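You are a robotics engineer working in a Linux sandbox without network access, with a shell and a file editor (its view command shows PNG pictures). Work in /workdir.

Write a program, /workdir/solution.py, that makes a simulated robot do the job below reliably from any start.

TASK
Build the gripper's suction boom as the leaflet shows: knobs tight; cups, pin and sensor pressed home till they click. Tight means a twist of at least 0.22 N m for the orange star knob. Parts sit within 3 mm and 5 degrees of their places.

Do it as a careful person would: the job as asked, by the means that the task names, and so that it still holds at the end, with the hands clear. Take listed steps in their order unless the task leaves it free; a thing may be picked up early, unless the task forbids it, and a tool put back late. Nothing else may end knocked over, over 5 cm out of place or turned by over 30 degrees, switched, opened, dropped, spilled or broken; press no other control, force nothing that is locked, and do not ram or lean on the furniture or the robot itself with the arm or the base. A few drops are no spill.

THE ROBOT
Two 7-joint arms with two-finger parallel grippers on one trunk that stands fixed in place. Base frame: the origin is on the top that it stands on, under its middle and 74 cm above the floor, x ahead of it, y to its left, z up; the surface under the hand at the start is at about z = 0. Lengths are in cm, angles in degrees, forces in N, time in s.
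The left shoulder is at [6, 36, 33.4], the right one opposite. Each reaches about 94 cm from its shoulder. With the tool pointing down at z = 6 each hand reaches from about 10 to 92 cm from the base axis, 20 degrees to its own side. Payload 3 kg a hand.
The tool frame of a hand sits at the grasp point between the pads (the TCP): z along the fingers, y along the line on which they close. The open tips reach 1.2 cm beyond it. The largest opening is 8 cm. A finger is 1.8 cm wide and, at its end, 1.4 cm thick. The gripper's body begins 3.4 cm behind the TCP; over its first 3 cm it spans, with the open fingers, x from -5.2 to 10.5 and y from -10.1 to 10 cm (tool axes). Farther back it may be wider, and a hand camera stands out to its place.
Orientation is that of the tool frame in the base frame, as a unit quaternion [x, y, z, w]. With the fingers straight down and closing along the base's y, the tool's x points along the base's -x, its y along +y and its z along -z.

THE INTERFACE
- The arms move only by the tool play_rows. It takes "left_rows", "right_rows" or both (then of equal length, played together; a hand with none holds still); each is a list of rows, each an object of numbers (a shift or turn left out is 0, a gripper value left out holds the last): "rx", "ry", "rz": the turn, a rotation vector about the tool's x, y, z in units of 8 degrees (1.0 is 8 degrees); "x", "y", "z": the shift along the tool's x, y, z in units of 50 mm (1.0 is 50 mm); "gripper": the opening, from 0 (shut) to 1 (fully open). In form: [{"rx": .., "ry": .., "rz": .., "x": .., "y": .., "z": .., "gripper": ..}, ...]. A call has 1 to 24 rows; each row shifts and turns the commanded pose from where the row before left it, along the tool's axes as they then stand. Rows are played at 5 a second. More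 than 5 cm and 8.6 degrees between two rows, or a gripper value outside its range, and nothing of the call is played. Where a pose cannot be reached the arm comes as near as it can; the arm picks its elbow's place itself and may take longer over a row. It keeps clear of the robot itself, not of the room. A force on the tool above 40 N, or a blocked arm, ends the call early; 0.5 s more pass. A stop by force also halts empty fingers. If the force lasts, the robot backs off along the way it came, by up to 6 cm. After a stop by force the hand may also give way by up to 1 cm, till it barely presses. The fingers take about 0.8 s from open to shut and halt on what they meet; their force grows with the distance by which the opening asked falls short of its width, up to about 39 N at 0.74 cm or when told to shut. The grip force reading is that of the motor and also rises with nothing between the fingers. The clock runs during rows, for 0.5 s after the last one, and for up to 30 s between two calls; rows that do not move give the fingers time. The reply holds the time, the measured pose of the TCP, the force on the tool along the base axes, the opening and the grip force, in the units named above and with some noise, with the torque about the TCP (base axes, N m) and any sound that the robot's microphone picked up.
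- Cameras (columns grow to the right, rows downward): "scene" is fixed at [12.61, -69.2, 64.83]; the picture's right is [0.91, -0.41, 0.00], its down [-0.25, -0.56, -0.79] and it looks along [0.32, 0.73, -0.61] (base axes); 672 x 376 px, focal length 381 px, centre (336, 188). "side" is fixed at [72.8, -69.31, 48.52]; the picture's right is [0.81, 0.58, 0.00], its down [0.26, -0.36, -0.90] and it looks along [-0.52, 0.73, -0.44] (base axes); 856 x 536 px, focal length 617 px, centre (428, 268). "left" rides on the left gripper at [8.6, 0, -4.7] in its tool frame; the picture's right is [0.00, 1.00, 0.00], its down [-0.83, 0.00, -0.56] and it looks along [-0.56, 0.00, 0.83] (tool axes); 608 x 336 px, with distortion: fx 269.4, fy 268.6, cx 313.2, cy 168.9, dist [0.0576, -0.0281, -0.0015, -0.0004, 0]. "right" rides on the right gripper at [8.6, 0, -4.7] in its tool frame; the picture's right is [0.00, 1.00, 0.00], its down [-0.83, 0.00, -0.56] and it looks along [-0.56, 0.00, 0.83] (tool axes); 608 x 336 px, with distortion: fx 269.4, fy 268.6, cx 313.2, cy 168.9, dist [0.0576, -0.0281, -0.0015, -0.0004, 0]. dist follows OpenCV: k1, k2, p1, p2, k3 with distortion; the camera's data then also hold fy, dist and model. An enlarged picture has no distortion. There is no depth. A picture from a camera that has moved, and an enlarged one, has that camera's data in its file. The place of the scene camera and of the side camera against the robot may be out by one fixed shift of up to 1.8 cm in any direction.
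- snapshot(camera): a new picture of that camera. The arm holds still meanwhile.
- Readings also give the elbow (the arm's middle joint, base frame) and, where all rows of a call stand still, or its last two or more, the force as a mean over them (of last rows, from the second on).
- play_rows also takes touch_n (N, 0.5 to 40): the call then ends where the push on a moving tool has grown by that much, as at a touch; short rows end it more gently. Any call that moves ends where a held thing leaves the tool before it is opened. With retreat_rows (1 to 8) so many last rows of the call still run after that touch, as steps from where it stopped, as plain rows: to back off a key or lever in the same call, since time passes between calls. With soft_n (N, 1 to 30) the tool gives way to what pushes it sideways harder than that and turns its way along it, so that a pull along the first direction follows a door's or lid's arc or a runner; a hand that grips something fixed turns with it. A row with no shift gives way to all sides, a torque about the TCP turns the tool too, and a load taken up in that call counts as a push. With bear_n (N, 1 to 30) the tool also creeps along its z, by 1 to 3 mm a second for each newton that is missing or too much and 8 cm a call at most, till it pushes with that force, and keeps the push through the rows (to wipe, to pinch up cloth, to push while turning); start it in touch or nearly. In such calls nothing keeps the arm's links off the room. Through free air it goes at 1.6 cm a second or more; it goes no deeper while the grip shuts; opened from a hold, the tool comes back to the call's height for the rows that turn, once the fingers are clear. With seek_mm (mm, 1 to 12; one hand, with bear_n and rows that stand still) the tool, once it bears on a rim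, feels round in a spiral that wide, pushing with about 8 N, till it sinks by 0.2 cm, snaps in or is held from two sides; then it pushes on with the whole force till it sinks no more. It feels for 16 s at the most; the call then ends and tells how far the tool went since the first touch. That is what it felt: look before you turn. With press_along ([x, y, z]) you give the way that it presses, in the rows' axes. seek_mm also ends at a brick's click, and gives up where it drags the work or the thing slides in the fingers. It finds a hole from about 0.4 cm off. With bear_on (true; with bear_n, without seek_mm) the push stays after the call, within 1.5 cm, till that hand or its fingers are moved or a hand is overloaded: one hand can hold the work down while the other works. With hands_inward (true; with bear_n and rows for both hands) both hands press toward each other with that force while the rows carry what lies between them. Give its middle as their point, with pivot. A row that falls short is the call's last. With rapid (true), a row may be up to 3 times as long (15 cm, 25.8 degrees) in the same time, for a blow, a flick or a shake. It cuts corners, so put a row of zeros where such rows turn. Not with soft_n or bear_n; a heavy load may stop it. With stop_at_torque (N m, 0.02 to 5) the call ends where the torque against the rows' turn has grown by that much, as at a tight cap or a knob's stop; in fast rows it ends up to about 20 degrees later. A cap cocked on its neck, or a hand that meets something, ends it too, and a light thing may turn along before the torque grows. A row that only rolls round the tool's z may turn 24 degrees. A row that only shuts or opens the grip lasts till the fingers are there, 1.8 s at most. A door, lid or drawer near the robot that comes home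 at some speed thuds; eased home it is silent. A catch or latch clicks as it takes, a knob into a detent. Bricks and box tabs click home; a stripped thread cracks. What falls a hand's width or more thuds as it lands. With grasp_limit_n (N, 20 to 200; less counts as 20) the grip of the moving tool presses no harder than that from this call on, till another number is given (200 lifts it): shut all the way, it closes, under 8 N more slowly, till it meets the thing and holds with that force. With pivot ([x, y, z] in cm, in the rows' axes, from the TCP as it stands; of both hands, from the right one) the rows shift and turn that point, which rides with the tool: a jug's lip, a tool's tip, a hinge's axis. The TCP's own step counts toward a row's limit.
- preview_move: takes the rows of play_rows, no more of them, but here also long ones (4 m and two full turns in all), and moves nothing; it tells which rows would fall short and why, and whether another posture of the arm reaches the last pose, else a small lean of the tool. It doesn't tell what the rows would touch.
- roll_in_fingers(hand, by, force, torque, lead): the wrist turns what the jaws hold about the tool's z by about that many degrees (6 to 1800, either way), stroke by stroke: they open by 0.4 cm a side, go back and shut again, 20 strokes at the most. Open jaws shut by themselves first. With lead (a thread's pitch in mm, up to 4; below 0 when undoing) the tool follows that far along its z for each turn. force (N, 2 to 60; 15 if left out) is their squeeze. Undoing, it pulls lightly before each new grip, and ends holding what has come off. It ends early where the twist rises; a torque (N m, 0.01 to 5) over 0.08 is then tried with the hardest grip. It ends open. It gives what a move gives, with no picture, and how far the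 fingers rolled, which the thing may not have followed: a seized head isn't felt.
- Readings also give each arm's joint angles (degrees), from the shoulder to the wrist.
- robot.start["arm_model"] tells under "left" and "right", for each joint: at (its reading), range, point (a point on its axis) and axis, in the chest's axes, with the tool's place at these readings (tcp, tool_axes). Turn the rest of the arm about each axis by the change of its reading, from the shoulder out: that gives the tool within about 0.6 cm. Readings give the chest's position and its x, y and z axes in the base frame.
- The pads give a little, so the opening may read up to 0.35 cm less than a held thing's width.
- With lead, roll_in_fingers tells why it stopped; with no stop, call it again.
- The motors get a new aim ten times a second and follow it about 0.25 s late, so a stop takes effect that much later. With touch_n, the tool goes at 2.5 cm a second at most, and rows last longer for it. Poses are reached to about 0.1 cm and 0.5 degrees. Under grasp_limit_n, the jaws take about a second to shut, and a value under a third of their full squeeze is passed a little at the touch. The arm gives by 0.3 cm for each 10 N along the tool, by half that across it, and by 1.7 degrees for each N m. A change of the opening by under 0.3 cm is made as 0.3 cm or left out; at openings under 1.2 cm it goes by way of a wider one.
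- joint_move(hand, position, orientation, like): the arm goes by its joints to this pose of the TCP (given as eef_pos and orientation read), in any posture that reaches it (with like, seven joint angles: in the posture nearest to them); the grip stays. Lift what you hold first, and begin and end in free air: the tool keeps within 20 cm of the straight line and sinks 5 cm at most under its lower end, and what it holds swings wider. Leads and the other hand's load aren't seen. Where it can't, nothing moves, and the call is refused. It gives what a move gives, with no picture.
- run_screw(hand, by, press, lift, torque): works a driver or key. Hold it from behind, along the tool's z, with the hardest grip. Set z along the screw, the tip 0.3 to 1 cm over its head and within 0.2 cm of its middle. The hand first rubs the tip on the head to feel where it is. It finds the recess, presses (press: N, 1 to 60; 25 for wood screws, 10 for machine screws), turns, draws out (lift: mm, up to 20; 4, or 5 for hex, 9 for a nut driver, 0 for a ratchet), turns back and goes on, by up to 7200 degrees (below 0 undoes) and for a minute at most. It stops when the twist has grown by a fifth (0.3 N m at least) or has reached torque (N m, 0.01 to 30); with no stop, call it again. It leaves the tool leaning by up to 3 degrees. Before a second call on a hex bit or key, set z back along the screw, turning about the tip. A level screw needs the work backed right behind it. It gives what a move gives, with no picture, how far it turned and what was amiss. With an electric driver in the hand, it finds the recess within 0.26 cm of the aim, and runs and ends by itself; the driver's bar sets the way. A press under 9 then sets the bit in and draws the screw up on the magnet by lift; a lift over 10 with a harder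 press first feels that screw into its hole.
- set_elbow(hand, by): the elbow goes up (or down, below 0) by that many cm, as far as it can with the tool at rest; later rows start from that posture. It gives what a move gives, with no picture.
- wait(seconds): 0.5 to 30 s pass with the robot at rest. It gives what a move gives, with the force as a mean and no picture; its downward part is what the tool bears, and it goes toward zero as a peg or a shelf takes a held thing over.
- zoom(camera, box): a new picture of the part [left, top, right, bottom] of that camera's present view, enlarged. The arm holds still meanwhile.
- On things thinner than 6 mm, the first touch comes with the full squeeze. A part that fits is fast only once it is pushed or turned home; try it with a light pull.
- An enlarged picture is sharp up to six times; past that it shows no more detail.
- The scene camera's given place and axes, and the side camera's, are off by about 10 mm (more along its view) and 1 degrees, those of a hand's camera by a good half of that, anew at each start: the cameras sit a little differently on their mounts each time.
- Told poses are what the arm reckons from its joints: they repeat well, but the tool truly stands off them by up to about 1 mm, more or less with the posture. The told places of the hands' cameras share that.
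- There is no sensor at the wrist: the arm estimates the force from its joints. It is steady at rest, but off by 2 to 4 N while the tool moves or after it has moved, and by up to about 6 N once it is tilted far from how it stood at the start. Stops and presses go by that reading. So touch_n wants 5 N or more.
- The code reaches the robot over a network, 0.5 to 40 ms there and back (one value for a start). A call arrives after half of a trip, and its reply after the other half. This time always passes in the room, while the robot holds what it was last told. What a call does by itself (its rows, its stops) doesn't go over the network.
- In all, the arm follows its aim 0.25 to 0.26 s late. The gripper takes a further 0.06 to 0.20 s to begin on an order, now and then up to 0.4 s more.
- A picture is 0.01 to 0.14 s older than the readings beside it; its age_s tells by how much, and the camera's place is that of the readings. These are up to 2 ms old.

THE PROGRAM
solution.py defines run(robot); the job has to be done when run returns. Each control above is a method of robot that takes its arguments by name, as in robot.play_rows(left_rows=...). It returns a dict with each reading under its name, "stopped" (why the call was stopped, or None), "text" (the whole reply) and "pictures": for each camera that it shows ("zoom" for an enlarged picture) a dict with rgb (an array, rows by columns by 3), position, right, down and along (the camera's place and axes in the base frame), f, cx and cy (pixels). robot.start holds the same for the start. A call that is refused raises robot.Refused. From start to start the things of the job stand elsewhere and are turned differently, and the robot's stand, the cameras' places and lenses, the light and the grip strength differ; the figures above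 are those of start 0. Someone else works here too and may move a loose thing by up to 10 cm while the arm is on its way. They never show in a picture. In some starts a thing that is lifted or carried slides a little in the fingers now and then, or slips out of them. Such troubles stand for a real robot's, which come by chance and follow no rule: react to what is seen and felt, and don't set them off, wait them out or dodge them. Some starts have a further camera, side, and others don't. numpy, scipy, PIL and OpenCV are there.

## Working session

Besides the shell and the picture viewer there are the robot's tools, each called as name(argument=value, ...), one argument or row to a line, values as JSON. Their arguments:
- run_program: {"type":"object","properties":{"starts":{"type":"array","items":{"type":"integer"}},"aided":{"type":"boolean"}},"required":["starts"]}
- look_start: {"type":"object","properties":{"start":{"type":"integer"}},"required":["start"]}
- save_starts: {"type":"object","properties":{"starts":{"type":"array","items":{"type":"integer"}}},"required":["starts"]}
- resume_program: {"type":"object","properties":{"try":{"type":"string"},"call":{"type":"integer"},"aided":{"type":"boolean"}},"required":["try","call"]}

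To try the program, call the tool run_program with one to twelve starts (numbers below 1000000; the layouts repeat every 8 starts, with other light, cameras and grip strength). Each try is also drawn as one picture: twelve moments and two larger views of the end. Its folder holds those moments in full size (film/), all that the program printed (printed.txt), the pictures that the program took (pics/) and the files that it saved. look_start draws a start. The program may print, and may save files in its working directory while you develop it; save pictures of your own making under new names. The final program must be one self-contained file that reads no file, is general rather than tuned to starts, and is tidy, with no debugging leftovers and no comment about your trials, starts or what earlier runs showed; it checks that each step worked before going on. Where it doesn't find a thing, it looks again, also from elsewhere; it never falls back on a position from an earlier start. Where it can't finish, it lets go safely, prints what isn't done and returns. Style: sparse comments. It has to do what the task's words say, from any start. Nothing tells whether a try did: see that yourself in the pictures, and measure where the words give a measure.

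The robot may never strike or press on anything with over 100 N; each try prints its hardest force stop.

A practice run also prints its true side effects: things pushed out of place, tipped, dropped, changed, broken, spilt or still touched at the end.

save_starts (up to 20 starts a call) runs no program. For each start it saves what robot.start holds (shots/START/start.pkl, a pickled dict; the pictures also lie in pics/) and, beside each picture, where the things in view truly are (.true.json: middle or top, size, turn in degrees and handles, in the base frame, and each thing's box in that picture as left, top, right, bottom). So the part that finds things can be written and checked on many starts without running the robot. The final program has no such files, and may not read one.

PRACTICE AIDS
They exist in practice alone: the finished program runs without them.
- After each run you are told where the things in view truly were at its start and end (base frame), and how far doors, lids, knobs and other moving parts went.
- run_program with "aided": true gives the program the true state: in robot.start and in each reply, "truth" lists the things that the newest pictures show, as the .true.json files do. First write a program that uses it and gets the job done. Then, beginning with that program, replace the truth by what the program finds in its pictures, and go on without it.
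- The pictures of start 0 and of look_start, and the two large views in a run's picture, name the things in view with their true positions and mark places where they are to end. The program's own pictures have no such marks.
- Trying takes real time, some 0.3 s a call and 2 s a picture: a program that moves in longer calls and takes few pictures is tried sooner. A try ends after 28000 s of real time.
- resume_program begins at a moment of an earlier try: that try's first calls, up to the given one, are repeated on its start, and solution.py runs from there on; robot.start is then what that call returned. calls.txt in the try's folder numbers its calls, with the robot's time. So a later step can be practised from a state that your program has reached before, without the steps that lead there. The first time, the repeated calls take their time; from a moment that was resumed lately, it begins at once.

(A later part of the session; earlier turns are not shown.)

```bash
cd /workdir && cat dev/p4_world.py
```

```text
# ---------------------------------------------------------------- what is where

COLOURS = {'block': 'red', 'cup': 'blue', 'knob': 'orange', 'spring': 'yellow', 'arm': 'black'}
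COUNTS = {'arm': 3, 'block': 1, 'knob': 4, 'spring': 3, 'cup': 3, 'sensor': 1, 'pin': 1}
SYMMETRY = {'arm': 360, 'block': 360, 'knob': 60}
NEAREST_FENCE, FENCE_FROM_BOOM = 55, 64


def on_table(shift, turn):
    return shift, shift, 0, 0, 0, turn


def move(things, motion):
    for thing in things:
        thing.pose = motion @ thing.pose


def best_views(pictures, thing, count=3):
    """The pictures that show most of the thing, those from straight above first."""
    def worth(picture):
        eye = picture.camera[:3, 3] - thing.middle()
        return picture.shows(thing.points(2.5), []).mean() * (eye[2] / np.linalg.norm(eye)) ** 2

    return sorted(pictures, key=worth, reverse=True)[:count] if len(pictures) > count else pictures


def best_fit(guesses, pictures, others, spread, finalists=2):
    """Fits each group of things in guesses, and gives the group that matches best with its fit."""
    pictures = best_views(pictures, guesses[0][0])

    def run(groups, **effort):
        results = [(group, fit(group, pictures, others, spread, **effort)) for group in groups]
        for group, result in results:
            move(group, result.motion)
        return sorted(results, key=lambda item: -item[1].edge - 0.4 * item[1].colour)

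    if len(guesses) > finalists:
        guesses = [group for group, _ in run(guesses, rounds=5, tries=120)[:finalists]]
    return run(guesses)[0]


def both_ways(things):
    middle = frame(*things[0].middle())
    return [things, [thing.at(middle @ frame(yaw=180) @ inverse(middle) @ thing.pose) for thing in things]]


def variants(thing):
    """The thing, and the turns of it that look much the same."""
    symmetry = SYMMETRY.get(thing.kind)
    if symmetry == 360:
        return both_ways([thing.at(thing.pose)])
    return [[thing.at(thing.pose @ frame(yaw=yaw))] for yaw in ((0, symmetry / 2) if symmetry else (0,))]


def calibrate(hand, pictures, boom):
    """Finds how the hand's camera truly sits, and the boom's pose, from the holes in the boom's top; tells how many fit."""
    holes = np.array([(0, v, 7.0) for v in HOLES])
    spots = [dark_spots(p, 0.7 * p.f / (p.camera[2, 3] - 7) * abs(p.camera[2, 2])) for p in pictures]
    start, mount = boom.pose, hand.told_mount
    slack = np.array([1, 1, 1.5, 1, 1, 1, 5, 5, 5])

    def place(x):
        hand.mount, boom.pose = mount @ twist(x[:6]), start @ frame(x[6], x[7], 0, x[8])

    def misses(x, pairs):
        place(x)
        errors = [(p.project(carried(boom.pose, holes[k])) - at).ravel() * (p.camera[2, 3] - 7) / p.f
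                  for p, (k, at) in zip(pictures, pairs)]
        return np.concatenate([*errors, 0.05 * x / slack])

    def settle(x):
        for tolerance in (1.2, 0.6, 0.25):
            place(x)
            pairs = []
            for picture, found in zip(pictures, spots):
                apart = np.linalg.norm(picture.on_level(found, 7)[:, None] - carried(boom.pose, holes), axis=2)
                near = apart.min(1) < tolerance
                pairs.append((apart.argmin(1)[near], found[near]))
            x = least_squares(misses, x, args=(pairs,), loss='soft_l1', f_scale=0.04).x
        matched = (np.hypot(*misses(x, pairs)[:-9].reshape(-1, 2).T) < 0.08).sum()
        return matched - ((x / slack) ** 2).sum(), x

    starts = [np.insert(np.zeros(7), k, shift) for k in (0, 6) for shift in product((0, -1.1, 1.1), repeat=2)]
    matched, x = max(map(settle, starts), key=lambda result: result[0])
    place(x)
    return matched


class World:
    def __init__(self, hands):
        self.fixed = [Thing('base', frame(*hand.shoulder[:2])) for hand in hands] + [Thing('pole', frame())]
        self.fence = Thing('fence', frame(30, max(NEAREST_FENCE, hands[0].pose[1, 3] + 14)))
        self.loose, self.fitted = [], []
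        self.boom = self.leaflet = self.rack = None

    def things(self, *left_out):
        return [thing for thing in self.fixed + self.fitted + self.loose if thing not in left_out]

    def around(self, *left_out):
        return Obstacles([*self.things(*left_out), self.fence])

    def find_boom(self, pictures):
        def capped(boom):
            """How well the ends' colours bear out this way round."""
            return sum(sample(picture.colour(colour), picture.project(points)[None]).mean() for picture in pictures
                       for colour, points in Template(picture, [boom], self.fixed).colours if colour in ('orange', 'black'))

        for _, pose in sightings(Thing('boom', frame()), 'grey', pictures, self.fixed, range(-90, 90, 2), 0.35)[:3]:
            found = [best_fit([group], pictures, self.fixed, on_table(1.2, 1.5)) for group in both_ways([Thing('boom', pose)])]
            (boom,), result = max(found, key=lambda item: capped(*item[0]))
            log('boom', xyy(boom.pose), result[1:], [capped(*f[0]) for f in found])
            if result.edge > 0.12 and result.colour > 0.55:
                self.boom = boom
                self.fixed.append(boom)
                self.fence.pose = frame(30, boom.pose[1, 3] + FENCE_FROM_BOOM)
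                return

    def find_leaflet(self, pictures):
        sheet = np.mgrid[0:1, -19:20:38 / 7, 1.5:29:3].reshape(3, -1).T
        border = np.array([*((0, v, z) for v in (-23, 23) for z in range(1, 30, 3)), *((-2, v, -1) for v in range(-20, 21, 2))])
        poses = np.array([frame(x, y, 0.3, yaw, 30) for x, y, yaw in product(range(35, 71), range(-40, 51, 3), range(-40, 41, 4))])
        greys = [np.where(picture.silhouette([*picture.fingers, *self.fixed], 1), np.nan, picture.colour('grey')) for picture in pictures]

        def share(points):
            points = points @ poses[:, :3, :3].transpose(0, 2, 1) + poses[:, None, :3, 3]
            values = np.hstack([sample(grey, picture.project(points), np.nan) for picture, grey in zip(pictures, greys)])
            return np.nansum(values, 1) / (np.isfinite(values).sum(1) + 20)

        scores, guesses = share(sheet) - share(border), []
        for pose in poses[np.argsort(-scores)[:100]]:
            if len(guesses) < 4 and all(gap(pose, other.pose) > 3 for other, in guesses):
                guesses.append([Thing('leaflet', pose)])
        if scores.max() > 0.4:
            (leaflet,), result = best_fit(guesses, pictures, self.fixed, on_table(1.2, 3))
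            log('leaflet', xyy(leaflet.pose), result[1:], scores.max())
            if result.edge > 0.25 and result.colour > 0.55:
                self.leaflet = leaflet
                self.fixed.append(leaflet)

    def find_rack(self, pictures):
        for _, pose in sightings(Thing('sensor', frame(z=0.5)), 'orange', pictures, self.things(), [0], 0.1)[:3]:
            guesses = []
            for yaw in range(0, 360, 45):
                rack = shifted(pose, z=-0.5) @ frame(yaw=yaw) @ frame(-3)
                guesses.append([Thing('sensor', pose), Thing('pin', rack @ frame(-3, 0, 0.5)), Thing('rack', rack)])
            (sensor, pin, rack), result = best_fit(guesses, pictures, self.things(), on_table(0.8, 15))
            log('rack', xyy(rack.pose), result[1:])
            if result.edge > 0.12 and result.colour > 0.55:
                self.rack = rack
                self.fixed.append(rack)
                self.loose += [sensor, pin]
                return

    def in_bounds(self, thing):
        u, v, _ = carried(inverse(self.boom.pose), thing.middle())
        return abs(u) < 36 and abs(v) < 60

    def count(self, kind):
        return sum(thing.kind == kind for thing in self.loose + self.fitted)

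    def forget_gone(self, picture):
        """Drops the loose things that are not where the picture should show them."""
        for thing in list(self.loose):
            if thing.kind in COLOURS:
                template = Template(picture, [thing], self.things(thing))
                whole = len(paint(thing.pieces, template.grain)[COLOURS[thing.kind]])
                if template.count > 0.5 * whole and template.match(np.eye(4)[None], 1)[1][0] < 0.4:
                    log('GONE', thing.kind, xyy(thing.pose))
                    self.loose.remove(thing)

    def find_loose(self, pictures, kinds=COLOURS):
        for kind in kinds:
            symmetry = SYMMETRY.get(kind, 0)
            rest = Thing(kind, frame(z=0.8 * (kind == 'cup')))
            yaws = range(0, 360, 10) if symmetry == 360 else [0]
            for score, pose in sightings(rest, COLOURS[kind], pictures, self.things(), yaws, 0.25)[:10]:
                guess = Thing(kind, pose)
                if distance(self.things(), guess.middle()) < 0.3 or not self.in_bounds(guess):
                    continue
                guesses = variants(guess)
                (thing,), result = best_fit(guesses, pictures, self.things(), on_table(0.9, 12 * bool(symmetry)))
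                sound = distance(self.things(), thing.points()).min() > -0.7
                log(kind, xyy(thing.pose), round(score, 2), np.round(result[1:], 2), sound)
                if result.edge > 0.25 and result.colour > 0.45 and sound:
                    self.loose.append(thing)
```

```bash
cd /workdir && cat dev/p5_plan.py
```

```text
# ---------------------------------------------------------------- planning

# A part is gripped at (u, 0, z) of its frame, where it has that width, with the hand turned by spin and tilted about
# the closing line. A skew lets the closing jaws swing the part round; stroke is the turn of one grip on a knob.
Grasp = namedtuple('Grasp', 'u z width spin tilt skew stroke cost use roll', defaults=(0,))
Plan = namedtuple('Plan', 'cost hand part grasp way seat')
NO_PLAN = Plan(math.inf, *[None] * 5)
ROUND = {'spring': (2.4, 1.95), 'cup': (2.5, 4.1), 'sensor': (5.9, 1.8), 'pin': (7.2, 1.4)}
HOVER = {'arm': 5.0, 'block': 5.0, 'knob': 3.0, 'spring': 5.8, 'cup': 2.6, 'sensor': 3.0, 'pin': 3.0}
APPROACH = 6.0
DETOUR = 1.0


@lru_cache(None)
def grasps(kind):
    """The grips on a part: those fit to mount it, those that only carry it, and fingertips that drag it."""
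    result, spins = [], range(0, 360, 15)
    for tilt in (0, -12, 12, -24, 24, -35, 35, -45):
        if kind == 'block':
            result += [Grasp(u, 3.2 if abs(u) < 3 else 2.9, 3.6, spin, tilt, skew, 0, abs(u) / 8 + abs(skew) / 20, 'mount')
                       for u in np.linspace(-5.2, 5.2, 13).round(1) for spin in (0, 180) for skew in range(-48, 49, 8)
                       if abs(u) + abs(skew) / 19 < 5.3]
            result += [Grasp(u, 3.0, 0, spin, tilt, 0, 0, 3 + abs(u) / 4, 'drag', roll)
                       for u in (0, -1.9, 1.9) for spin in spins for roll in (0, -14, 14) if -30 < tilt <= 0]
        elif kind == 'knob':
            ways = [(2.8, 0, 0.5, 'carry'), (2.3, 0, 0, 'carry')]
            ways += [(2.3, stroke, cost + abs(tilt) / 10, 'mount') for stroke, cost in ((180, 0), (120, 0.4), (60, 1.4))
                     if abs(tilt) < 30]
            result += [Grasp(0, z, {0: 2.97, 10: 3.18, 20: 3.32}[abs(off)], spin + off, tilt, 0, stroke, cost + abs(off) / 15, use)
                       for spin in spins[::4] for off in (0, -10, 10, -20, 20) for z, stroke, cost, use in ways]
        elif kind == 'arm':
            result += [Grasp(5, 5.0, 1.2, spin, tilt, 0, 0, 0, 'carry' if spin else 'mount') for spin in spins]
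        else:
            result += [Grasp(0, *ROUND[kind], spin, tilt, 0, 0, 0, 'mount') for spin in spins]
    return result


@lru_cache(None)
def held_at(grasp):
    pose = frame(grasp.u, 0, grasp.z, grasp.spin, -grasp.tilt) @ twist([0, 0, 0, grasp.roll, 0, 0]) @ DOWN
    low_x, low_y = np.sign(pose[2, :2].round(3))
    return pose @ frame(0.9 * low_x, 1.4 * low_y, -1.2) if grasp.use == 'drag' else pose


def swung(pose, grasp, share=1.0):
    """The part's pose once the jaws have swung it by that share of the skew."""
    return pose @ frame(grasp.u, yaw=share * grasp.skew) @ frame(-grasp.u) if grasp.skew else pose


def pick_pose(pose, grasp):
    return swung(pose, grasp) @ held_at(grasp)


def wide(kind, grasp, picking=False):
    """The opening with which the fingers go round the part."""
    skew = math.radians(abs(grasp.skew)) * picking
    width = (grasp.width + 2 * math.sin(skew)) / math.cos(skew)
    return width if grasp.use == 'drag' else min(FULL_OPENING, width + {'cup': 2.2, 'knob': 1.2}.get(kind, 1.4))


def crowding(spare):
    return math.inf if spare < 0 else 2.5 * max(0.0, 0.8 - spare) + 15 * max(0.0, 0.2 - spare)


@lru_cache(None)
def alone(kind):
    return Obstacles([Thing(kind, frame(z=50))])


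@lru_cache(None)
def slips_on(kind, grasp, way):
    """Whether the open hand, coming from that direction in the part's frame, keeps clear of the part itself."""
    poses = [shifted(pick_pose(frame(z=50), grasp), *np.multiply(way, d)) for d in (0, 1, 2, 4, 6)]
    return alone(kind).room(poses, wide(kind, grasp, True)) > -0.15


def pick_cost(hand, part, grasp, around):
    """The cost of taking the part with this grasp, and the direction in which the hand comes and goes."""
    pose, opening = pick_pose(part.pose, grasp), wide(part.kind, grasp, True)
    cost = crowding(around.room([pose], opening))
    if cost == math.inf:
        return cost, None
    seated = part.points()[:, 2].min() > 0.3
    least = min(0.3, around.spare(part.pieces, [part.pose], False)) - 0.1
    if grasp.skew and around.spare(part.pieces, [swung(part.pose, grasp, k / 4) for k in range(1, 5)], False) < least:
        return math.inf, None
    for extra, way in enumerate([np.array([0, 0, 1.0])] + [-pose[:3, 2]] * (lean(pose) > 5 and not seated)):
        motions = [frame(*way * d) for d in (0.7, 1.5, 2.5, 4, APPROACH)]
        motions = np.array(motions + [shifted(motions[-1], z=z) for z in (3, 6)])
        total = max(cost, crowding(around.room(motions @ pose, opening)))
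        if total < math.inf and (seated or around.spare(part.pieces, motions @ swung(part.pose, grasp), False) >= least):
            if grasp.use == 'drag' or slips_on(part.kind, grasp, tuple(np.round(way @ part.pose[:3, :3], 1))):
                return total + 0.3 * extra + hand.strain(motions[4] @ pose) / 2, way
    return math.inf, None


def place_poses(kind, grasp, seat, mounting):
    pose = seat @ held_at(grasp)
    poses = [shifted(pose, z=z) for z in (HOVER[kind] if mounting else 3.0, 1.5, 0)]
    return poses + [seat @ frame(yaw=-yaw) @ held_at(grasp) for yaw in range(15, grasp.stroke * mounting + 1, 15)]


def place_cost(hand, kind, grasp, seat, around):
    """The cost of mounting a part on the seat with this grasp, and the seat turned as suits the hand best."""
    options = []
    for turn in (0,) if SYMMETRY.get(kind) == 360 else range(0, 360, 15):
        turned = seat @ frame(yaw=turn)
        poses = place_poses(kind, grasp, turned, True)
        options.append((max(hand.strain(pose) for pose in poses), turned, poses))
    best = (math.inf, seat)
    for strain, turned, poses in sorted(options, key=lambda option: option[0]):
        if strain >= best[0]:
            break
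        cost = strain + 0.4 * crowding(around.room(poses, wide(kind, grasp)) + 0.1)
        if cost < best[0]:
            best = (cost, turned)
    return best


def plans(hands, part, around, placing, choice):
    """Ways to take the part and set it down, the cheapest first; placing(hand, grasp) rates the latter."""
    options = []
    for grasp in choice:
        pose = pick_pose(part.pose, grasp)
        if pose[2, 2] < -0.6:
            options += [(hand.strain(pose) + lean(pose) / 30 + grasp.cost, hand, grasp, None) for hand in hands]
    queue = [(option[0], k, *option[1:]) for k, option in enumerate(options)]
    heapq.heapify(queue)
    while queue and queue[0][0] < math.inf:
        cost, k, hand, grasp, plan = heapq.heappop(queue)
        if plan:
            yield plan
            continue
        extra, way = pick_cost(hand, part, grasp, around)
        if extra < math.inf:
            alike = grasp._replace(skew=0, cost=0, spin=grasp.spin * (SYMMETRY.get(part.kind) == 360))
            more, seat = placing(hand, alike)
            if more < math.inf:
                plan = Plan(cost + extra + more, hand, part, grasp, way, seat @ frame(yaw=alike.spin - grasp.spin))
                heapq.heappush(queue, (plan.cost, k, hand, grasp, plan))


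class Planner:
    """Plans how a part gets onto a seat: at once, or by way of a better spot on the table."""

    def __init__(self, hands, world, part, seat, later=None):
        self.hands, self.boom, self.part = hands, world.boom, part
        self.around = world.around(part)
        self.later = later or self.around
        self.final = [grasp for grasp in grasps(part.kind) if grasp.use == 'mount']
        self.mounting = lru_cache(None)(lambda hand, grasp: place_cost(hand, part.kind, grasp, seat, self.later))

    def direct(self, hands):
        return plans(hands, self.part, self.later, self.mounting, self.final)

    def onward(self, pose, detour=math.inf):
        """The cost of getting the part from the pose to the seat, with a further detour at that cost if need be."""
        def placing(hand, grasp):
            cost, seat = self.mounting(hand, grasp)
            return min(cost, detour), seat

        square = [grasp for grasp in self.final if not grasp.skew]
        return DETOUR + next(plans(self.hands, self.part.at(pose), self.later, placing, square), NO_PLAN).cost

    @cached_property
    def spots(self):
        """Free places on the table, and the cost of getting there and on to the seat."""
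        part = self.part
        grid = carried(self.boom.pose, np.mgrid[-18:21:2, -34:41:2, 0:1].reshape(3, -1).T)
        things = list({*self.around.things, *self.later.things})
        free = distance(things, grid[:, None] + np.outer((1, 4, 7, 10), (0, 0, 1)), 14.0).min(1)
        free -= 1 + np.abs(part.at(frame()).points()[:, :2]).max()
        away = np.linalg.norm(grid - part.pose[:3, 3], axis=1)
        costs = np.where((free > 1.5) & (away > 2), away / 20 + 0.4 * np.maximum(0, 5 - free), math.inf)
        chosen, result = [], []
        for k in np.argsort(costs):
            if costs[k] < math.inf and len(chosen) < 8 and all(math.dist(grid[k], spot) > 6 for spot in chosen):
                chosen.append(grid[k])
                for turn in range(0, 360, 30):
                    if turn == 0 or SYMMETRY.get(part.kind) == 360:
                        onward = self.onward(frame(*grid[k], turn))
                    result.append((costs[k] + onward, frame(*grid[k], turn)))
        return sorted(result, key=lambda spot: spot[0])

    @cached_property
    def slides(self):
        """Poses to which the part can be dragged, and the cost of getting there and on to the seat."""
        part, result = self.part, []
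        least = min(0.4, self.around.spare(part.pieces, [part.pose], False)) - 0.1
        for length, heading in product((1.5, 3, 4.5, 6, 8), range(0, 360, 20)):
            goal = part.pose @ frame(*carried(frame(yaw=heading), (length, 0, 0)))
            if self.around.spare(part.pieces, between(part.pose, goal, 0.7), False) >= least:
                result.append((length / 8 + self.onward(goal, 5.0), goal))
        return sorted(result, key=lambda spot: spot[0])

    def placing(self, hand, grasp):
        best = (math.inf, None)
        for cost, goal in self.slides if grasp.use == 'drag' else self.spots:
            if cost >= best[0]:
                break
            if grasp.use == 'drag':
                poses = [pose @ held_at(grasp) for pose in (*between(self.part.pose, goal, 1.5), shifted(goal, z=3))]
            else:
                poses = place_poses(self.part.kind, grasp, goal, False)
            cost += max(map(hand.strain, poses))
            if cost < best[0]:
                cost += crowding(self.around.room(poses, wide(self.part.kind, grasp)))
            if cost < best[0]:
                best = (cost, goal)
        return best

    def indirect(self, hands):
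        return plans(hands, self.part, self.around, lru_cache(None)(self.placing), grasps(self.part.kind))


def route(hand, goal, around, opening):
    """Poses by which the hand and its load get to the goal clear of the things, low down if that can be; or None."""
    start, load = hand.aim, hand.load
    rng = np.random.default_rng(0)

    def spare(poses):
        least = around.room(poses, opening)
        return min(least, around.spare(load.pieces, np.array(poses) @ inverse(start) @ load.pose)) if load else least

    floors = [(end, min(spare([end]), 0.3) - 0.1) for end in (start, goal)]

    def margin(pose):
        return min(1.2, *(floor + 0.25 * max(math.dist(pose[:2, 3], end[:2, 3]), np.linalg.norm(turn_between(pose, end)) / 8)
                          for end, floor in floors))

    def clear(a, b):
        poses = through([a, *hand.arc(a, b)], 1.5)
        chunks = [poses[first:first + 2] for first in range(0, len(poses), 2)]
        return (max(map(hand.strain, poses[:-1]), default=0) < math.inf
                and all(spare(some) >= min(map(margin, some)) for some in chunks[::2] + chunks[1::2]))

    def stations(end, scatter):
        """Poses near one end through which the way may lead, with their costs."""
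        for lift in (0, 3, 6, 10, 15, 22):
            for _ in range(8 if scatter else 1):
                change = scatter * rng.normal(size=6) * rng.integers(2, size=6)
                place = hand.polar(end) + change * (4, 7, 0, 25, 10, 10)
                place[2] = max(start[2, 3], goal[2, 3]) + lift
                while place[0] < 40 and hand.strain(hand.from_polar(*place)) > 2 and (scatter or lift):
                    place[0] += 2
                station = hand.from_polar(*place)
                if hand.strain(station) < math.inf and clear(*((end, station) if end is start else (station, end))):
                    if not scatter or end is goal or hand.reaches(hand.arc(start, station)):
                        yield lift + np.abs(change).sum() + hand.strain(station), station

    def ways():
        yield [start, goal]
        for scatter in (0, 1, 2):
            pairs = product(list(stations(start, scatter)), list(stations(goal, scatter)))
            for (_, a), (_, b) in sorted(pairs, key=lambda pair: pair[0][0] + pair[1][0])[:150]:
                yield [start, a, b, goal]

    previews = 0
    for way in ways():
        if clear(*way[len(way) // 2 - 1:][:2]):
            poses = [pose for a, b in zip(way, way[1:]) if not np.allclose(a, b, atol=0.01) for pose in hand.arc(a, b)] or [goal]
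            if hand.reaches(poses):
                return poses
            previews += 1
            if previews > 25:
                break
    log('NO ROUTE', previews, dump((hand.side, start, goal, load, around.things, opening)))
    return None
```

```bash
cd /workdir && sed -n 1,270p dev/p6_job.py
```

```text
# ---------------------------------------------------------------- the job

# Height above its seat at which a part is clear of what takes it, and at which it is due to stop.
ENTRY = {'arm': (2.0, 0.0), 'block': (2.0, 0.0), 'knob': (0.8, 0.65), 'spring': (4.3, 0.0), 'cup': (0.9, 0.1),
         'sensor': (1.1, 0.1), 'pin': (1.1, 0.1)}
# A knob goes down by FEED for each degree, and has about THREAD degrees to go.
FEED, THREAD, FIRST_TURN = 0.125 / 360, 1900, 24
SURVEY = ((28, 42, -34), (42, 42, -25), (44, 8, -20), (28, 8, -34))
# Views of the boom for the calibration: distance, turn of the hand against its heading, and its tilt.
SIGHTS = ((30, 0, -34), (18, 0, -34), (22, 0, -5), (20, -60, -20), (26, -110, -34), (18, -150, -15), (20, 70, -25))
# The leaflet's steps: a part, its stud counted from the orange end, and its place on the boom or on that stud's saddle.
Step = namedtuple('Step', 'kind stud place')
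STEPS = [*(Step('arm', n, (0, STUDS[n - 1], 5.2, 180 * (n == 3))) for n in (1, 3, 4)), Step('block', 2, (0, STUDS[1], 5.2)),
         *(Step('knob', n, (0, 0, 3)) for n in (1, 2, 3, 4)), *(Step('spring', n, (5, 0, 3)) for n in (1, 3, 4)),
         *(Step('cup', n, (5, 0, 6.4)) for n in (1, 3, 4)), Step('sensor', 2, (5, 0, 1.9)), Step('pin', 2, (-5, 0, 1.9))]
SADDLES = {step.stud: step for step in STEPS[:4]}


class Job:
    def __init__(self, robot):
        self.hands = [Hand(robot, 'left'), Hand(robot, 'right')]
        self.world = World(self.hands)
        self.busy = list(self.hands)
        self.mounted, self.measured, self.failed = {}, None, []

    # moving about

    def travel(self, hand, goal, opening=None):
        self.clear_for(hand)
        self.move(hand, goal, opening)

    def move(self, hand, goal, opening=None):
        hand.raise_elbow()
        poses = route(hand, goal, self.world.around(), max(opening or 0, hand.opening))
        if poses is None:
            raise Trouble(f'no free way for the {hand.side} hand')
        self.drive(hand, poses, step=3.0 if hand.load else 4.0, opening=opening, rest=2)

    def drive(self, hand, poses, **options):
        start = hand.aim
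        try:
            hand.go(poses, **options)
        finally:
            if hand.load:
                hand.load.pose = hand.aim @ inverse(start) @ hand.load.pose

    def clear_for(self, hand):
        for other in self.busy:
            if other is not hand:
                self.park(other)
        self.busy = [hand]

    def park(self, hand):
        self.move(hand, hand.from_polar(30, 0, 62))

    def look_down(self, hand, point, near=None):
        """Brings the camera over the point."""
        self.clear_for(hand)
        near = hand.aim if near is None else near
        options = []
        for span in (21, 27, 34):
            for tilt in (-48, -34, -20, -5, 10):
                for yaw in range(0, 360, 15):
                    pose = hand.viewing(point, span, yaw, tilt)
                    turn = abs(hand.polar(pose)[3] - hand.polar(near)[3])
                    options.append((hand.strain(pose) + (span - 21) / 6 + abs(tilt + 34) / 10 + turn / 100, pose))
        tries, around = 0, self.world.around()
        for cost, pose in sorted(options, key=lambda option: option[0]):
            if cost < math.inf and tries < 8 and around.room([pose], hand.opening) > 1.2:
                tries += 1
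                try:
                    return self.travel(hand, pose)
                except Trouble:
                    continue
        raise Trouble(f'the {hand.side} hand finds no place to look from')

    # finding things

    def overview(self, shift=0.0):
        pictures = []
        for hand in self.hands:
            for x, y, tilt in SURVEY:
                self.travel(hand, hand.viewing((x + shift, (y + 2 * shift) * hand.outward, 0), 44, 5 * shift, tilt), FULL_OPENING)
                pictures.append(hand.picture())
        return pictures

    def calibrate(self, hand, pictures):
        boom = self.world.boom
        pictures = [picture for picture in pictures if picture.hand is hand]
        middle = carried(boom.pose, (0, 0, 7))
        heading = hand.polar(frame(*middle) @ DOWN)[1]
        for span, turn, tilt in SIGHTS:
            try:
                self.travel(hand, hand.viewing(middle, span, heading + turn * hand.outward, tilt))
            except Trouble:
                continue
            pictures.append(hand.picture([Thing('boom', boom.pose, (box(-2, 2, -9, 9, 7, 7),))]))
        matched = calibrate(hand, pictures, boom)
        log('CAL', hand.side, matched, (inverse(hand.told_mount) @ hand.mount)[:3, 3], turn_between(hand.told_mount, hand.mount), xyy(boom.pose))
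        if matched < 25:
            raise Trouble(f'the {hand.side} camera could not be calibrated')

    def survey(self):
        world, pictures = self.world, []
        for shift in (0, -4, 4):
            pictures += self.overview(shift)
            if not world.boom:
                world.find_boom(pictures)
            if world.boom and not world.leaflet:
                world.find_leaflet(pictures)
            if world.leaflet:
                break
        else:
            raise Trouble('the boom or the leaflet was not found')
        for hand in reversed(self.hands):
            self.calibrate(hand, pictures)
        world.find_rack(pictures)
        world.find_loose(pictures)
        world.fixed += [Thing('strip', shifted(cup.pose, z=-0.8)) for cup in world.loose if cup.kind == 'cup']
        self.search()

    def missing(self):
        return [kind for kind, count in COUNTS.items() if self.world.count(kind) < count]

    def search(self):
        """Looks over the table until every part is accounted for."""
        for shift in (0, -4, 4):
            if not self.missing():
                return
            pictures = self.overview(shift)
            if not self.world.rack:
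                self.world.find_rack(pictures)
            for picture in pictures:
                self.world.forget_gone(picture)
            self.world.find_loose(pictures)

    def examine(self, hand, thing, near=None):
        """Measures the thing's pose from above."""
        world = self.world
        self.look_down(hand, carried(thing.pose, (thing.pieces[0].u, 0, thing.pieces[0].z1)), near)
        if thing in world.loose:
            known = len(world.loose)
            picture = hand.picture()
            world.forget_gone(picture)
            if len(world.loose) < known:
                world.find_loose([picture], [kind for kind in self.missing() if kind in COLOURS])
                if thing not in world.loose or self.missing():
                    raise Trouble('something has been moved')
        picture = hand.picture([thing])
        guesses = variants(thing) if thing in world.loose else [[thing.at(thing.pose)]]
        (found,), result = best_fit(guesses, [picture], world.things(thing), on_table(0.4, 6 * (thing.kind in SYMMETRY)))
        log('EXAMINE', thing.kind, xyy(thing.pose), '->', xyy(found.pose), np.round(result[1:], 2))
        check_truth(found, picture)
        if result.edge < 0.15 or result.colour < 0.45:
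            (world.loose if thing in world.loose else world.fitted).remove(thing)
            raise Trouble(f'the {thing.kind} is not where it was')
        thing.pose = found.pose
        return picture

    def host(self, step):
        return self.world.boom if step in SADDLES.values() else self.mounted[SADDLES[step.stud]]

    def seat(self, step):
        return self.host(step).pose @ frame(*step.place)

    def measure(self, hand, step):
        """Measures the step's seat with the hand that is to work there."""
        host = self.host(step)
        if self.measured == (hand, step):
            return
        if host is self.world.boom:
            self.look_down(hand, carried(self.seat(step), (0, 0, 1.8)))
            v = step.place[1]
            picture = hand.picture([Thing('boom', host.pose, (box(-2, 2, v - 6, v + 6, 7, 7),))])
            result = fit([host], [picture], self.world.things(host), on_table(0.1, 0))
            log('BOOM', xyy(host.pose), result.motion[:3, 3], np.round(result[1:], 2))
            if result.edge > 0.2:
                move([host], result.motion)
        else:
            self.examine(hand, host)
        self.measured = (hand, step)

    # choosing what to do

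    def first_reachable(self, offers):
        """The first of the plans that the arm can follow and that is unlike those that failed."""
        def fresh(plan):
            pose = pick_pose(plan.part.pose, plan.grasp)
            return not any(hand is plan.hand and gap(pose, other) < 1 and np.linalg.norm(turn_between(pose, other)) < 20
                           for hand, other in self.failed)

        for plan in islice(filter(fresh, offers), 60):
            hand, grasp = plan.hand, plan.grasp
            self.clear_for(hand)
            pose = pick_pose(plan.part.pose, grasp)
            above = shifted(pose, *plan.way * APPROACH)
            if grasp.use == 'drag':
                rest = [pose @ held_at(grasp) for pose in (*between(plan.part.pose, plan.seat, 3), shifted(plan.seat, z=APPROACH))]
            else:
                down = place_poses(plan.part.kind, grasp, plan.seat, plan.seat[2, 3] > 1)
                rest = [above, *hand.arc(above, down[0])[::-2][::-1], *down[2:]]
            if hand.reaches([*hand.arc(hand.aim, above)[::-2][::-1], pose, *rest]):
                return plan
        self.failed.clear()
        raise Trouble('no hand can get at the part')

    def offers(self, parts, seat, detours):
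        """Plans for any of the parts, the cheapest first; each detour that was made makes another one dearer."""
        planners = [Planner(self.hands, self.world, part, seat) for part in parts]

        def merged(method):
            return heapq.merge(*(islice(method(planner, self.hands), 40) for planner in planners), key=lambda plan: plan.cost)

        direct = list(merged(Planner.direct))
        easy = [plan for plan in direct if plan.cost < 4.5 + 2 * detours][:20]
        yield from easy
        yield from heapq.merge(direct[len(easy):], merged(Planner.indirect),
                               key=lambda plan: plan.cost + 3 * detours * (plan.grasp.use == 'drag'))

    # handling parts

    def approach(self, plan, replan):
        """Measures the part, plans anew, and brings the open hand close to it."""
        hand, part, world = plan.hand, plan.part, self.world
        above = self.examine(hand, part, pick_pose(part.pose, plan.grasp))
        plan = self.first_reachable(replan())
        log('PLAN', part.kind, hand.side, 'mount' if plan.seat[2, 3] > 1 else 'stage', round(plan.cost, 2), plan.grasp, plan.way, xyy(plan.seat))
        self.failed.append((hand, pick_pose(part.pose, plan.grasp)))
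        self.travel(hand, shifted(pick_pose(part.pose, plan.grasp), *plan.way * APPROACH), wide(part.kind, plan.grasp, True))
        close = hand.picture([part])
        last = fit([part], [close], world.things(part), on_table(0.15, 2 * (part.kind in SYMMETRY)))
        log('LAST', last.motion[:2, 3] + (last.motion[:2, :2] - np.eye(2)) @ part.pose[:2, 3], np.round(last[1:], 2))
        check_truth(part.at(last.motion @ part.pose), close)
        if last.length > 3 and (last.edge < 0.13 or last.colour < 0.45):
            raise Trouble(f'the {part.kind} has been moved')
        move([part], fit([part], [above, close], world.things(part), on_table(0.1, 1 * (part.kind in SYMMETRY))).motion)
        hand.go([shifted(pick_pose(part.pose, plan.grasp), *plan.way * APPROACH)], rest=0)
        return plan

    def drag(self, plan):
        hand, part, tips = plan.hand, plan.part, held_at(plan.grasp)
        if not hand.feel(shifted(part.pose @ tips, z=0.25), 0.4, 8):
            hand.play([hand.aim] * 10, rest=0, bear_n=9, bear_on=True)
            hand.aim = part.pose @ tips
            hand.play(between(hand.aim, plan.seat @ tips, 0.15), bear_n=9, bear_on=True)
            hand.aim = hand.pose
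            part.pose = pose_of(np.r_[(hand.aim @ inverse(tips))[:2, 3], 0], part.pose[:3, :3])
        hand.go([shifted(hand.aim, z=APPROACH)], step=1.0)
        self.examine(hand, part)

    def take(self, plan):
        hand, part = plan.hand, plan.part
        start = hand.aim
        blocked = hand.feel(pick_pose(part.pose, plan.grasp), 0.5, 8)
        if not blocked:
            hand.play([hand.aim], rest=1)
            hand.grip(0, grasp_limit_n=200)
        if blocked or abs(hand.opening - plan.grasp.width) > 0.4:
            hand.grip(wide(part.kind, plan.grasp, True))
            hand.go([start], step=1.0)
            raise Trouble(f'the {part.kind} was not gripped')
        self.world.loose.remove(part)
        hand.load, hand.origin = part, plan._replace(seat=swung(part.pose, plan.grasp))
        self.note_hold(plan)
        self.drive(hand, [shifted(hand.aim, *plan.way * 1.5)], step=0.3, rest=0)
        self.drive(hand, [shifted(hand.aim, *plan.way * (APPROACH - 1.5))], step=1.5)

    def note_hold(self, plan):
        """Measures the gripped part while it still stands, and notes how it looks in the fingers."""
```

```bash
cd /workdir && sed -n 271,520p dev/p6_job.py; cat dev/dbg.py
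```

```text
        hand, part, grasp = plan.hand, plan.part, plan.grasp
        part.pose = hand.origin.seat
        picture = hand.picture([part], 1.5)
        spread = (0.3 if grasp.skew else 0.05, 0.08, 0, 0, 0, 1.5 * (part.kind in SYMMETRY))
        result = fit([part], [picture], self.world.things(), spread, picture.tool @ DOWN @ frame(pitch=grasp.tilt))
        check_truth(part, picture)
        if result.edge > 0.15:
            move([part], result.motion)
        log('NOTE', part.kind, part.pose[:3, 3] - hand.origin.seat[:3, 3], np.round(result[1:], 2))
        check_truth(part, picture)
        hand.look = marked(part, picture)
        part.pose = hand.aim @ inverse(picture.tool) @ part.pose

    def check_hold(self, plan):
        """Looks whether the part has slid in the fingers, and how far."""
        hand, part, grasp = plan.hand, plan.part, plan.grasp
        if hand.opening < grasp.width - 0.5:
            raise Trouble(f'the {part.kind} has slipped out of the fingers')
        hold = inverse(hand.aim) @ part.pose
        picture = hand.picture([part.at(hand.pose @ hold)], 1.5)
        seen = hand.look.at(picture.tool @ hold)
        pivot = picture.tool @ DOWN @ frame(pitch=grasp.tilt)
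        still, *slides = (fit([seen], [picture], [], (0.2 * k, 0.03, 0.25 * k, 0.3 * k, 3 * k, 2 * k * (part.kind == 'arm')), pivot, 14)
                          for k in (0.15, 1, 2, 4))
        slid = max(slides, key=lambda slide: slide.edge)
        for r in (still, slid):
            change = inverse(pivot) @ r.motion @ pivot
            log('HOLD', part.kind, change[:3, 3], turn_between(np.eye(4), change), np.round(r[1:], 2))
        check_truth(seen, picture)
        if slid.edge > max(0.25, 1.25 * still.edge):
            log('SLID')
            check_truth(seen.at(slid.motion @ seen.pose), picture)
            part.pose = hand.aim @ inverse(picture.tool) @ slid.motion @ seen.pose

    def tool_for(self, hand, seat, height):
        """The tool pose that puts the load that high over the seat."""
        return shifted(seat, z=height) @ inverse(hand.load.pose) @ hand.aim

    def lower(self, hand, seat, height, step):
        """Lowers the load until it meets something, and gives its height over the seat."""
        hold = inverse(hand.aim) @ hand.load.pose
        hand.feel(self.tool_for(hand, seat, height), step)
        hand.load.pose = hand.aim @ hold
        return (hand.pose @ hold)[2, 3] - seat[2, 3]

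    def let_go(self, plan, way=(0, 0, 1)):
        hand, part = plan.hand, plan.part
        hand.grip(wide(part.kind, plan.grasp))
        hand.load, part.pose = None, plan.seat
        hand.go([shifted(hand.aim, *np.multiply(way, 5))], step=1.2)

    def set_down(self, plan, way=(0, 0, 1)):
        hand = plan.hand
        self.travel(hand, self.tool_for(hand, shifted(plan.seat, *np.multiply(way, 3)), 0))
        self.check_hold(plan)
        self.drive(hand, [self.tool_for(hand, shifted(plan.seat, *np.multiply(way, 0.8)), 0)], step=1.0)
        self.lower(hand, plan.seat, 0.05, 0.06)
        self.world.loose.append(plan.part)
        self.let_go(plan, way)

    def insert(self, plan, fasten=None):
        """Brings the part down onto its seat, feeling round for the way in; fasten(plan, height) tells whether it took."""
        hand, part, seat = plan.hand, plan.part, plan.seat
        clear, stop = ENTRY[part.kind]
        self.travel(hand, self.tool_for(hand, seat, HOVER[part.kind]))
        for attempt in range(16):
            if attempt % 4 == 0:
                self.drive(hand, [self.tool_for(hand, seat, HOVER[part.kind])], step=1.0, rest=2)
                self.check_hold(plan)
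            aim = shifted(seat, *carried(frame(yaw=137.5 * attempt), (0.07 * math.sqrt(attempt), 0, 0)))
            self.drive(hand, [self.tool_for(hand, aim, clear + 0.6)], step=0.8)
            hand.sounds.clear()
            height = self.lower(hand, aim, stop - 0.7, 0.1)
            log('HEIGHT', part.kind, attempt, round(height, 2))
            hold = inverse(hand.aim) @ part.pose
            if stop - 0.4 < height < clear + 0.3 and (fasten(plan, height) if fasten else height < stop + 0.4):
                return
            part.pose = hand.aim @ hold
            self.drive(hand, [shifted(hand.aim, z=clear + 0.6 - height)], step=0.3, rest=0)
        raise Trouble(f'the {part.kind} does not go onto its seat')

    @staticmethod
    def press_home(plan, height):
        """Pushes harder and harder until the part clicks, but only lightly while it may stand on a rim."""
        hand = plan.hand
        start = hand.aim
        for depth in np.arange(0.3, 3.2, 0.3):
            if 'snap' in hand.sounds or not hand.play(between(hand.aim, shifted(start, z=-depth), 0.1), rest=0):
                break
            sunk = start[2, 3] - hand.pose[2, 3]
            if depth - sunk > (0.8 if height - sunk > 0.45 else 2.0) or height - sunk < -0.8:
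                break
        hand.play(between(hand.aim, shifted(hand.pose, z=-0.1), 0.3))
        return hand.sounds[-1:] == ['snap']

    @staticmethod
    def start_thread(plan, height):
        """Gives the knob a first turn and tries it with a light pull."""
        hand = plan.hand
        axis, hold = frame(*plan.part.pose[:3, 3]), inverse(hand.aim) @ plan.part.pose
        hand.play([axis @ frame(yaw=-FIRST_TURN * k / 4) @ inverse(axis) @ hand.aim for k in range(1, 5)])
        start, before = hand.aim, hand.pose[2, 3]
        hand.play(between(start, shifted(start, z=0.48), 0.12), rest=2)
        risen = hand.pose[2, 3] - before
        log('PULL', round(risen, 2))
        hand.play(between(hand.aim, start, 0.25))
        plan.part.pose = hand.aim @ hold
        return risen < 0.17

    def screw_down(self, plan):
        """Turns the knob stroke by stroke until it twists the jaws apart."""
        hand, grasp = plan.hand, plan.grasp
        axis = frame(*plan.part.pose[:3, 3])
        hold = frame(yaw=FIRST_TURN) @ inverse(axis) @ hand.aim
        axis = shifted(axis, *(hand.pose - hand.aim)[:3, 3])
        hand.load = None

        def swing(start, end, lead):
            yaws = np.linspace(start, end, math.ceil(abs(end - start) / 8) + 1)[1:]
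            return [axis @ frame(z=-FEED * (turned + lead * (yaw - start)), yaw=-yaw) @ hold for yaw in yaws]

        turned, at = 0, FIRST_TURN
        square = (FIRST_TURN + grasp.spin) % 60
        while turned < THREAD + 800:
            hand.grip(wide('knob', grasp))
            hand.go(swing(at, square, 0) or [hand.aim])
            hand.grip(0, grasp_limit_n=24)
            snug = hand.opening
            if snug < 2.6:
                raise Trouble('the knob has come off its stud')
            late = turned + grasp.stroke > THREAD - 400
            marks = np.linspace(square, grasp.stroke, math.ceil((grasp.stroke - square) / 30) + 1 if late else 2)
            for start, at in zip(marks, marks[1:]):
                if not hand.play(swing(start, at, 1), rest=0):
                    raise Trouble('the hand was stopped at the knob')
                turned += at - start
                if late and hand.opening > snug + 0.15:
                    log('TIGHT', turned, hand.opening - snug)
                    return
            log('STROKE', turned, snug, hand.opening)
            square = 0
        raise Trouble('the knob did not come tight')

    def confirm(self, plan):
        """Looks whether the part has stayed on its seat."""
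        part = plan.part
        picture = plan.hand.picture([part])
        guesses = variants(part)[:2 if part.kind == 'knob' else 1]
        (found,), result = best_fit(guesses, [picture], self.world.things(part), (0.15, 0.15, 0.15, 0, 0, 10 * (part.kind == 'knob')))
        log('CONFIRM', part.kind, found.middle() - part.middle(), np.round(result[1:], 2))
        check_truth(part, picture)
        if result.edge < 0.13 or result.colour < 0.4:
            self.examine(plan.hand, part)

    def mount(self, plan):
        kind = plan.part.kind
        self.take(plan)
        self.insert(plan, {'knob': self.start_thread, **dict.fromkeys(('cup', 'sensor', 'pin'), self.press_home)}.get(kind))
        try:
            if kind == 'knob':
                self.screw_down(plan)
        finally:
            self.let_go(plan)
        self.world.fitted.append(plan.part)
        self.confirm(plan)

    def relocate(self, plan):
        if plan.grasp.use == 'drag':
            self.drag(plan)
        else:
            self.take(plan)
            self.set_down(plan)

    def unload(self):
        """Puts what a hand still holds back where it was taken from."""
        for hand in self.hands:
            if hand.load and hand.opening < hand.origin.grasp.width - 0.5:
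                hand.load = None
            if hand.load and hand.origin.seat[2, 3] > 0.3:
                self.insert(hand.origin)
                self.world.loose.append(hand.load)
                self.let_go(hand.origin)
            if hand.load:
                self.set_down(hand.origin, hand.origin.way)

    def make_room(self):
        """Moves those knobs and springs aside that the arms and the block would shut in."""
        world = self.world
        coming = [Thing(step.kind, self.seat(step)) for step in SADDLES.values()]
        coming += [Thing('knob', shifted(host.pose, z=3)) for host in coming]
        for part in 2 * [thing for thing in world.loose if thing.kind in ('knob', 'spring')]:
            def planner():
                later = [thing for thing in world.things(part) if thing.kind not in ('arm', 'block')] + coming
                return Planner(self.hands, world, part, shifted(coming[1].pose, z=6), Obstacles([*later, world.fence]))

            try:
                self.unload()
                if part in world.loose and next(planner().direct(self.hands), NO_PLAN).cost > 4:
                    plan = self.first_reachable(planner().indirect(self.hands))
                    self.relocate(self.approach(plan, lambda: planner().indirect([plan.hand])))
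            except Trouble as trouble:
                log('TROUBLE', trouble)

    def work_on(self, step, detours):
        """Mounts a part for the step, or else gets one into a better place; tells which it did."""
        self.search()
        parts = [thing for thing in self.world.loose if thing.kind == step.kind]
        plan = self.first_reachable(self.offers(parts, self.seat(step), detours))

        def planner():
            return Planner(self.hands, self.world, plan.part, self.seat(step))

        if plan.seat[2, 3] < 1:
            self.relocate(self.approach(plan, lambda: planner().indirect([plan.hand])))
            return False
        self.measure(plan.hand, step)
        self.mount(self.approach(plan, lambda: planner().direct([plan.hand])))
        self.mounted[step] = plan.part
        return True

    def open_steps(self):
        return [step for step in STEPS if self.mounted.get(step) not in self.world.fitted]

    def build(self):
        self.survey()
        self.make_room()
        attempts, detours = Counter(), Counter()
        while self.open_steps():
            step = self.open_steps()[0]
            attempts[step] += 1
            try:
                self.unload()
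                detours[step] += not self.work_on(step, detours[step])
                self.failed.clear()
            except Trouble as trouble:
                log('TROUBLE', trouble)
                if attempts[step] > 9:
                    raise
                self.measured = None
            if attempts[step] > 12:
                raise Trouble(f'the {step.kind} could not be brought to stud {step.stud}')

    def finish(self):
        self.unload()
        for hand in self.hands:
            self.park(hand)

# ---- dev only
import pickle, time, traceback
np.set_printoptions(precision=2, suppress=True, linewidth=200)
LOG = open('log.txt', 'w')
class Spy:
    def __init__(s, robot):
        s.r = robot; s.start = robot.start; s.Refused = robot.Refused; s.n = 0; s.clock = 0; s.truth = None
    def __getattr__(s, name):
        def f(**k):
            try:
                r = getattr(s.r, name)(**k)
            except s.r.Refused as e:
                s.n += 1
                log('REFUSED', name, e); raise
            s.n += 1
            s.clock = r.get('clock', s.clock)
            if 'truth' in r and name in ('zoom', 'snapshot'):
                T = r['truth']; s.truth = T['things'] if isinstance(T, dict) else T
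            if name == 'preview_move':
                if 'fall short' in r['text']: log('  preview', ' '.join(r['text'].split())[:170])
            elif 'left_eef_pos' in r:
                h = 'left' if 'left_rows' in k or k.get('hand') == 'left' else 'right'
                extra = {a: v for a, v in r.items() if not a.startswith(('left_', 'right_', 'chest', 'left joints', 'right joints', 'stopped', 'stops so', 'head pan')) and a not in ('text', 'truth', 'pictures', 'clock')}
                R = Rotation.from_quat(r[h + '_orientation']).as_matrix()
                log('  ', h[0], len(k.get(h + '_rows', [])), {a: v for a, v in k.items() if 'rows' not in a} or '', r[h + '_eef_pos'], 'yaw %.0f lean %.0f' % (np.degrees(np.arctan2(-R[0, 1], R[1, 1])), np.degrees(np.arccos(min(1, -R[2, 2])))), 'F', r[h + '_wrist_force'], 'Tz', r[h + '_torque'][2], 'op', r[h + '_opening'], r[h + '_grip_force'], 'E', np.round(r[h + '_elbow']).astype(int), 'sw %.0f' % swivel(h, r),
                    (r['stopped'] or '').replace('the force on the tool changed by as much as was asked', 'TOUCH').split('; the comm')[0][:200], extra or '')
            return r
        return f
SPY = []
def swivel(h, r):
    S = np.array([6, 36 if h == 'left' else -36, 33.4]); u = np.array(r[h + '_eef_pos']) - 20.7 * Rotation.from_quat(r[h + '_orientation']).as_matrix()[:, 2] - S
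    u /= np.linalg.norm(u); side = np.cross((0, 0, 1), u); side /= np.linalg.norm(side); e = r[h + '_elbow'] - S
    return np.degrees(np.arctan2(e @ side, e @ np.cross(u, side)))
def log(*a):
    print('%d %.0f' % (SPY[0].n, SPY[0].clock) if SPY else '', *a, file=LOG, flush=True)
def dump(x):
    def plain(v):
        if isinstance(v, Thing): return ('T', v.kind, v.pose, [tuple(q) for q in v.pieces])
        return [plain(w) for w in v] if isinstance(v, (list, tuple)) else v
    name = 'd%04d.pkl' % SPY[0].n
    pickle.dump(plain(x), open(name, 'wb')); return name
def xyy(T):
    return np.r_[T[:3, 3], np.degrees(np.arctan2(T[1, 0], T[0, 0])), np.degrees(np.arccos(np.clip(T[2, 2], -1, 1)))]
_picture = Hand.picture
def picture(self, *a, **k):
    p = _picture(self, *a, **k)
    ok, png = cv2.imencode('.png', p.rgb[:, :, ::-1])
    p.name = 'p%04d' % SPY[0].n
    p.truth = SPY[0].truth
    pickle.dump(dict(png=png, f=p.f, cx=p.centre[0], cy=p.centre[1], side=self.side, tool=p.tool, opening=self.opening, mount=self.mount, told=self.told_mount, truth=SPY[0].truth, load=None if self.load is None else (self.load.kind, self.load.pose)), open(p.name + '.pkl', 'wb'))
    log('PIC', p.name, self.side, 'f %.0f' % p.f)
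    return p
Hand.picture = picture
KN = {'black cup arm': 'arm', 'yellow stem spring': 'spring', 'red locator block': 'block', 'blue bellows cup': 'cup', 'tall locating pin': 'pin', 'orange-tipped sensor': 'sensor', 'orange star knob': 'knob'}
MID = {'arm': (2.3, 0, 3.65), 'block': (0, 0, 1.5), 'knob': (0, 0, 1.2), 'spring': (0, 0, 1.65), 'cup': (0, 0, 2.05), 'pin': (0, 0, 5.05), 'sensor': (0, 0, 4.05)}
def check_truth(thing, picture):
    T = [t for t in getattr(picture, 'truth', None) or [] if KN.get(t['name']) == thing.kind]
    if T:
        m = carried(thing.pose, MID[thing.kind])
        t = min(T, key=lambda t: np.linalg.norm(m - t['centre']))
        sy = SYMMETRY.get(thing.kind)
        log('    truth err', m - t['centre'], 'yaw %.1f' % ((xyy(thing.pose)[3] - t['yaw'] - 90 - 30 * (sy == 60) + sy / 2) % sy - sy / 2) if sy else '', 'tilt', t['tilt'], 'vs %.1f' % xyy(thing.pose)[4])
def run(robot):
    robot = Spy(robot); SPY.append(robot)
    t0 = time.process_time()
    job = Job(robot)
    try:
        job.build(); job.finish()
        log('DONE', time.process_time() - t0); print('done')
    except Exception as e:
        log(traceback.format_exc()); print('failed:', repr(e))
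```

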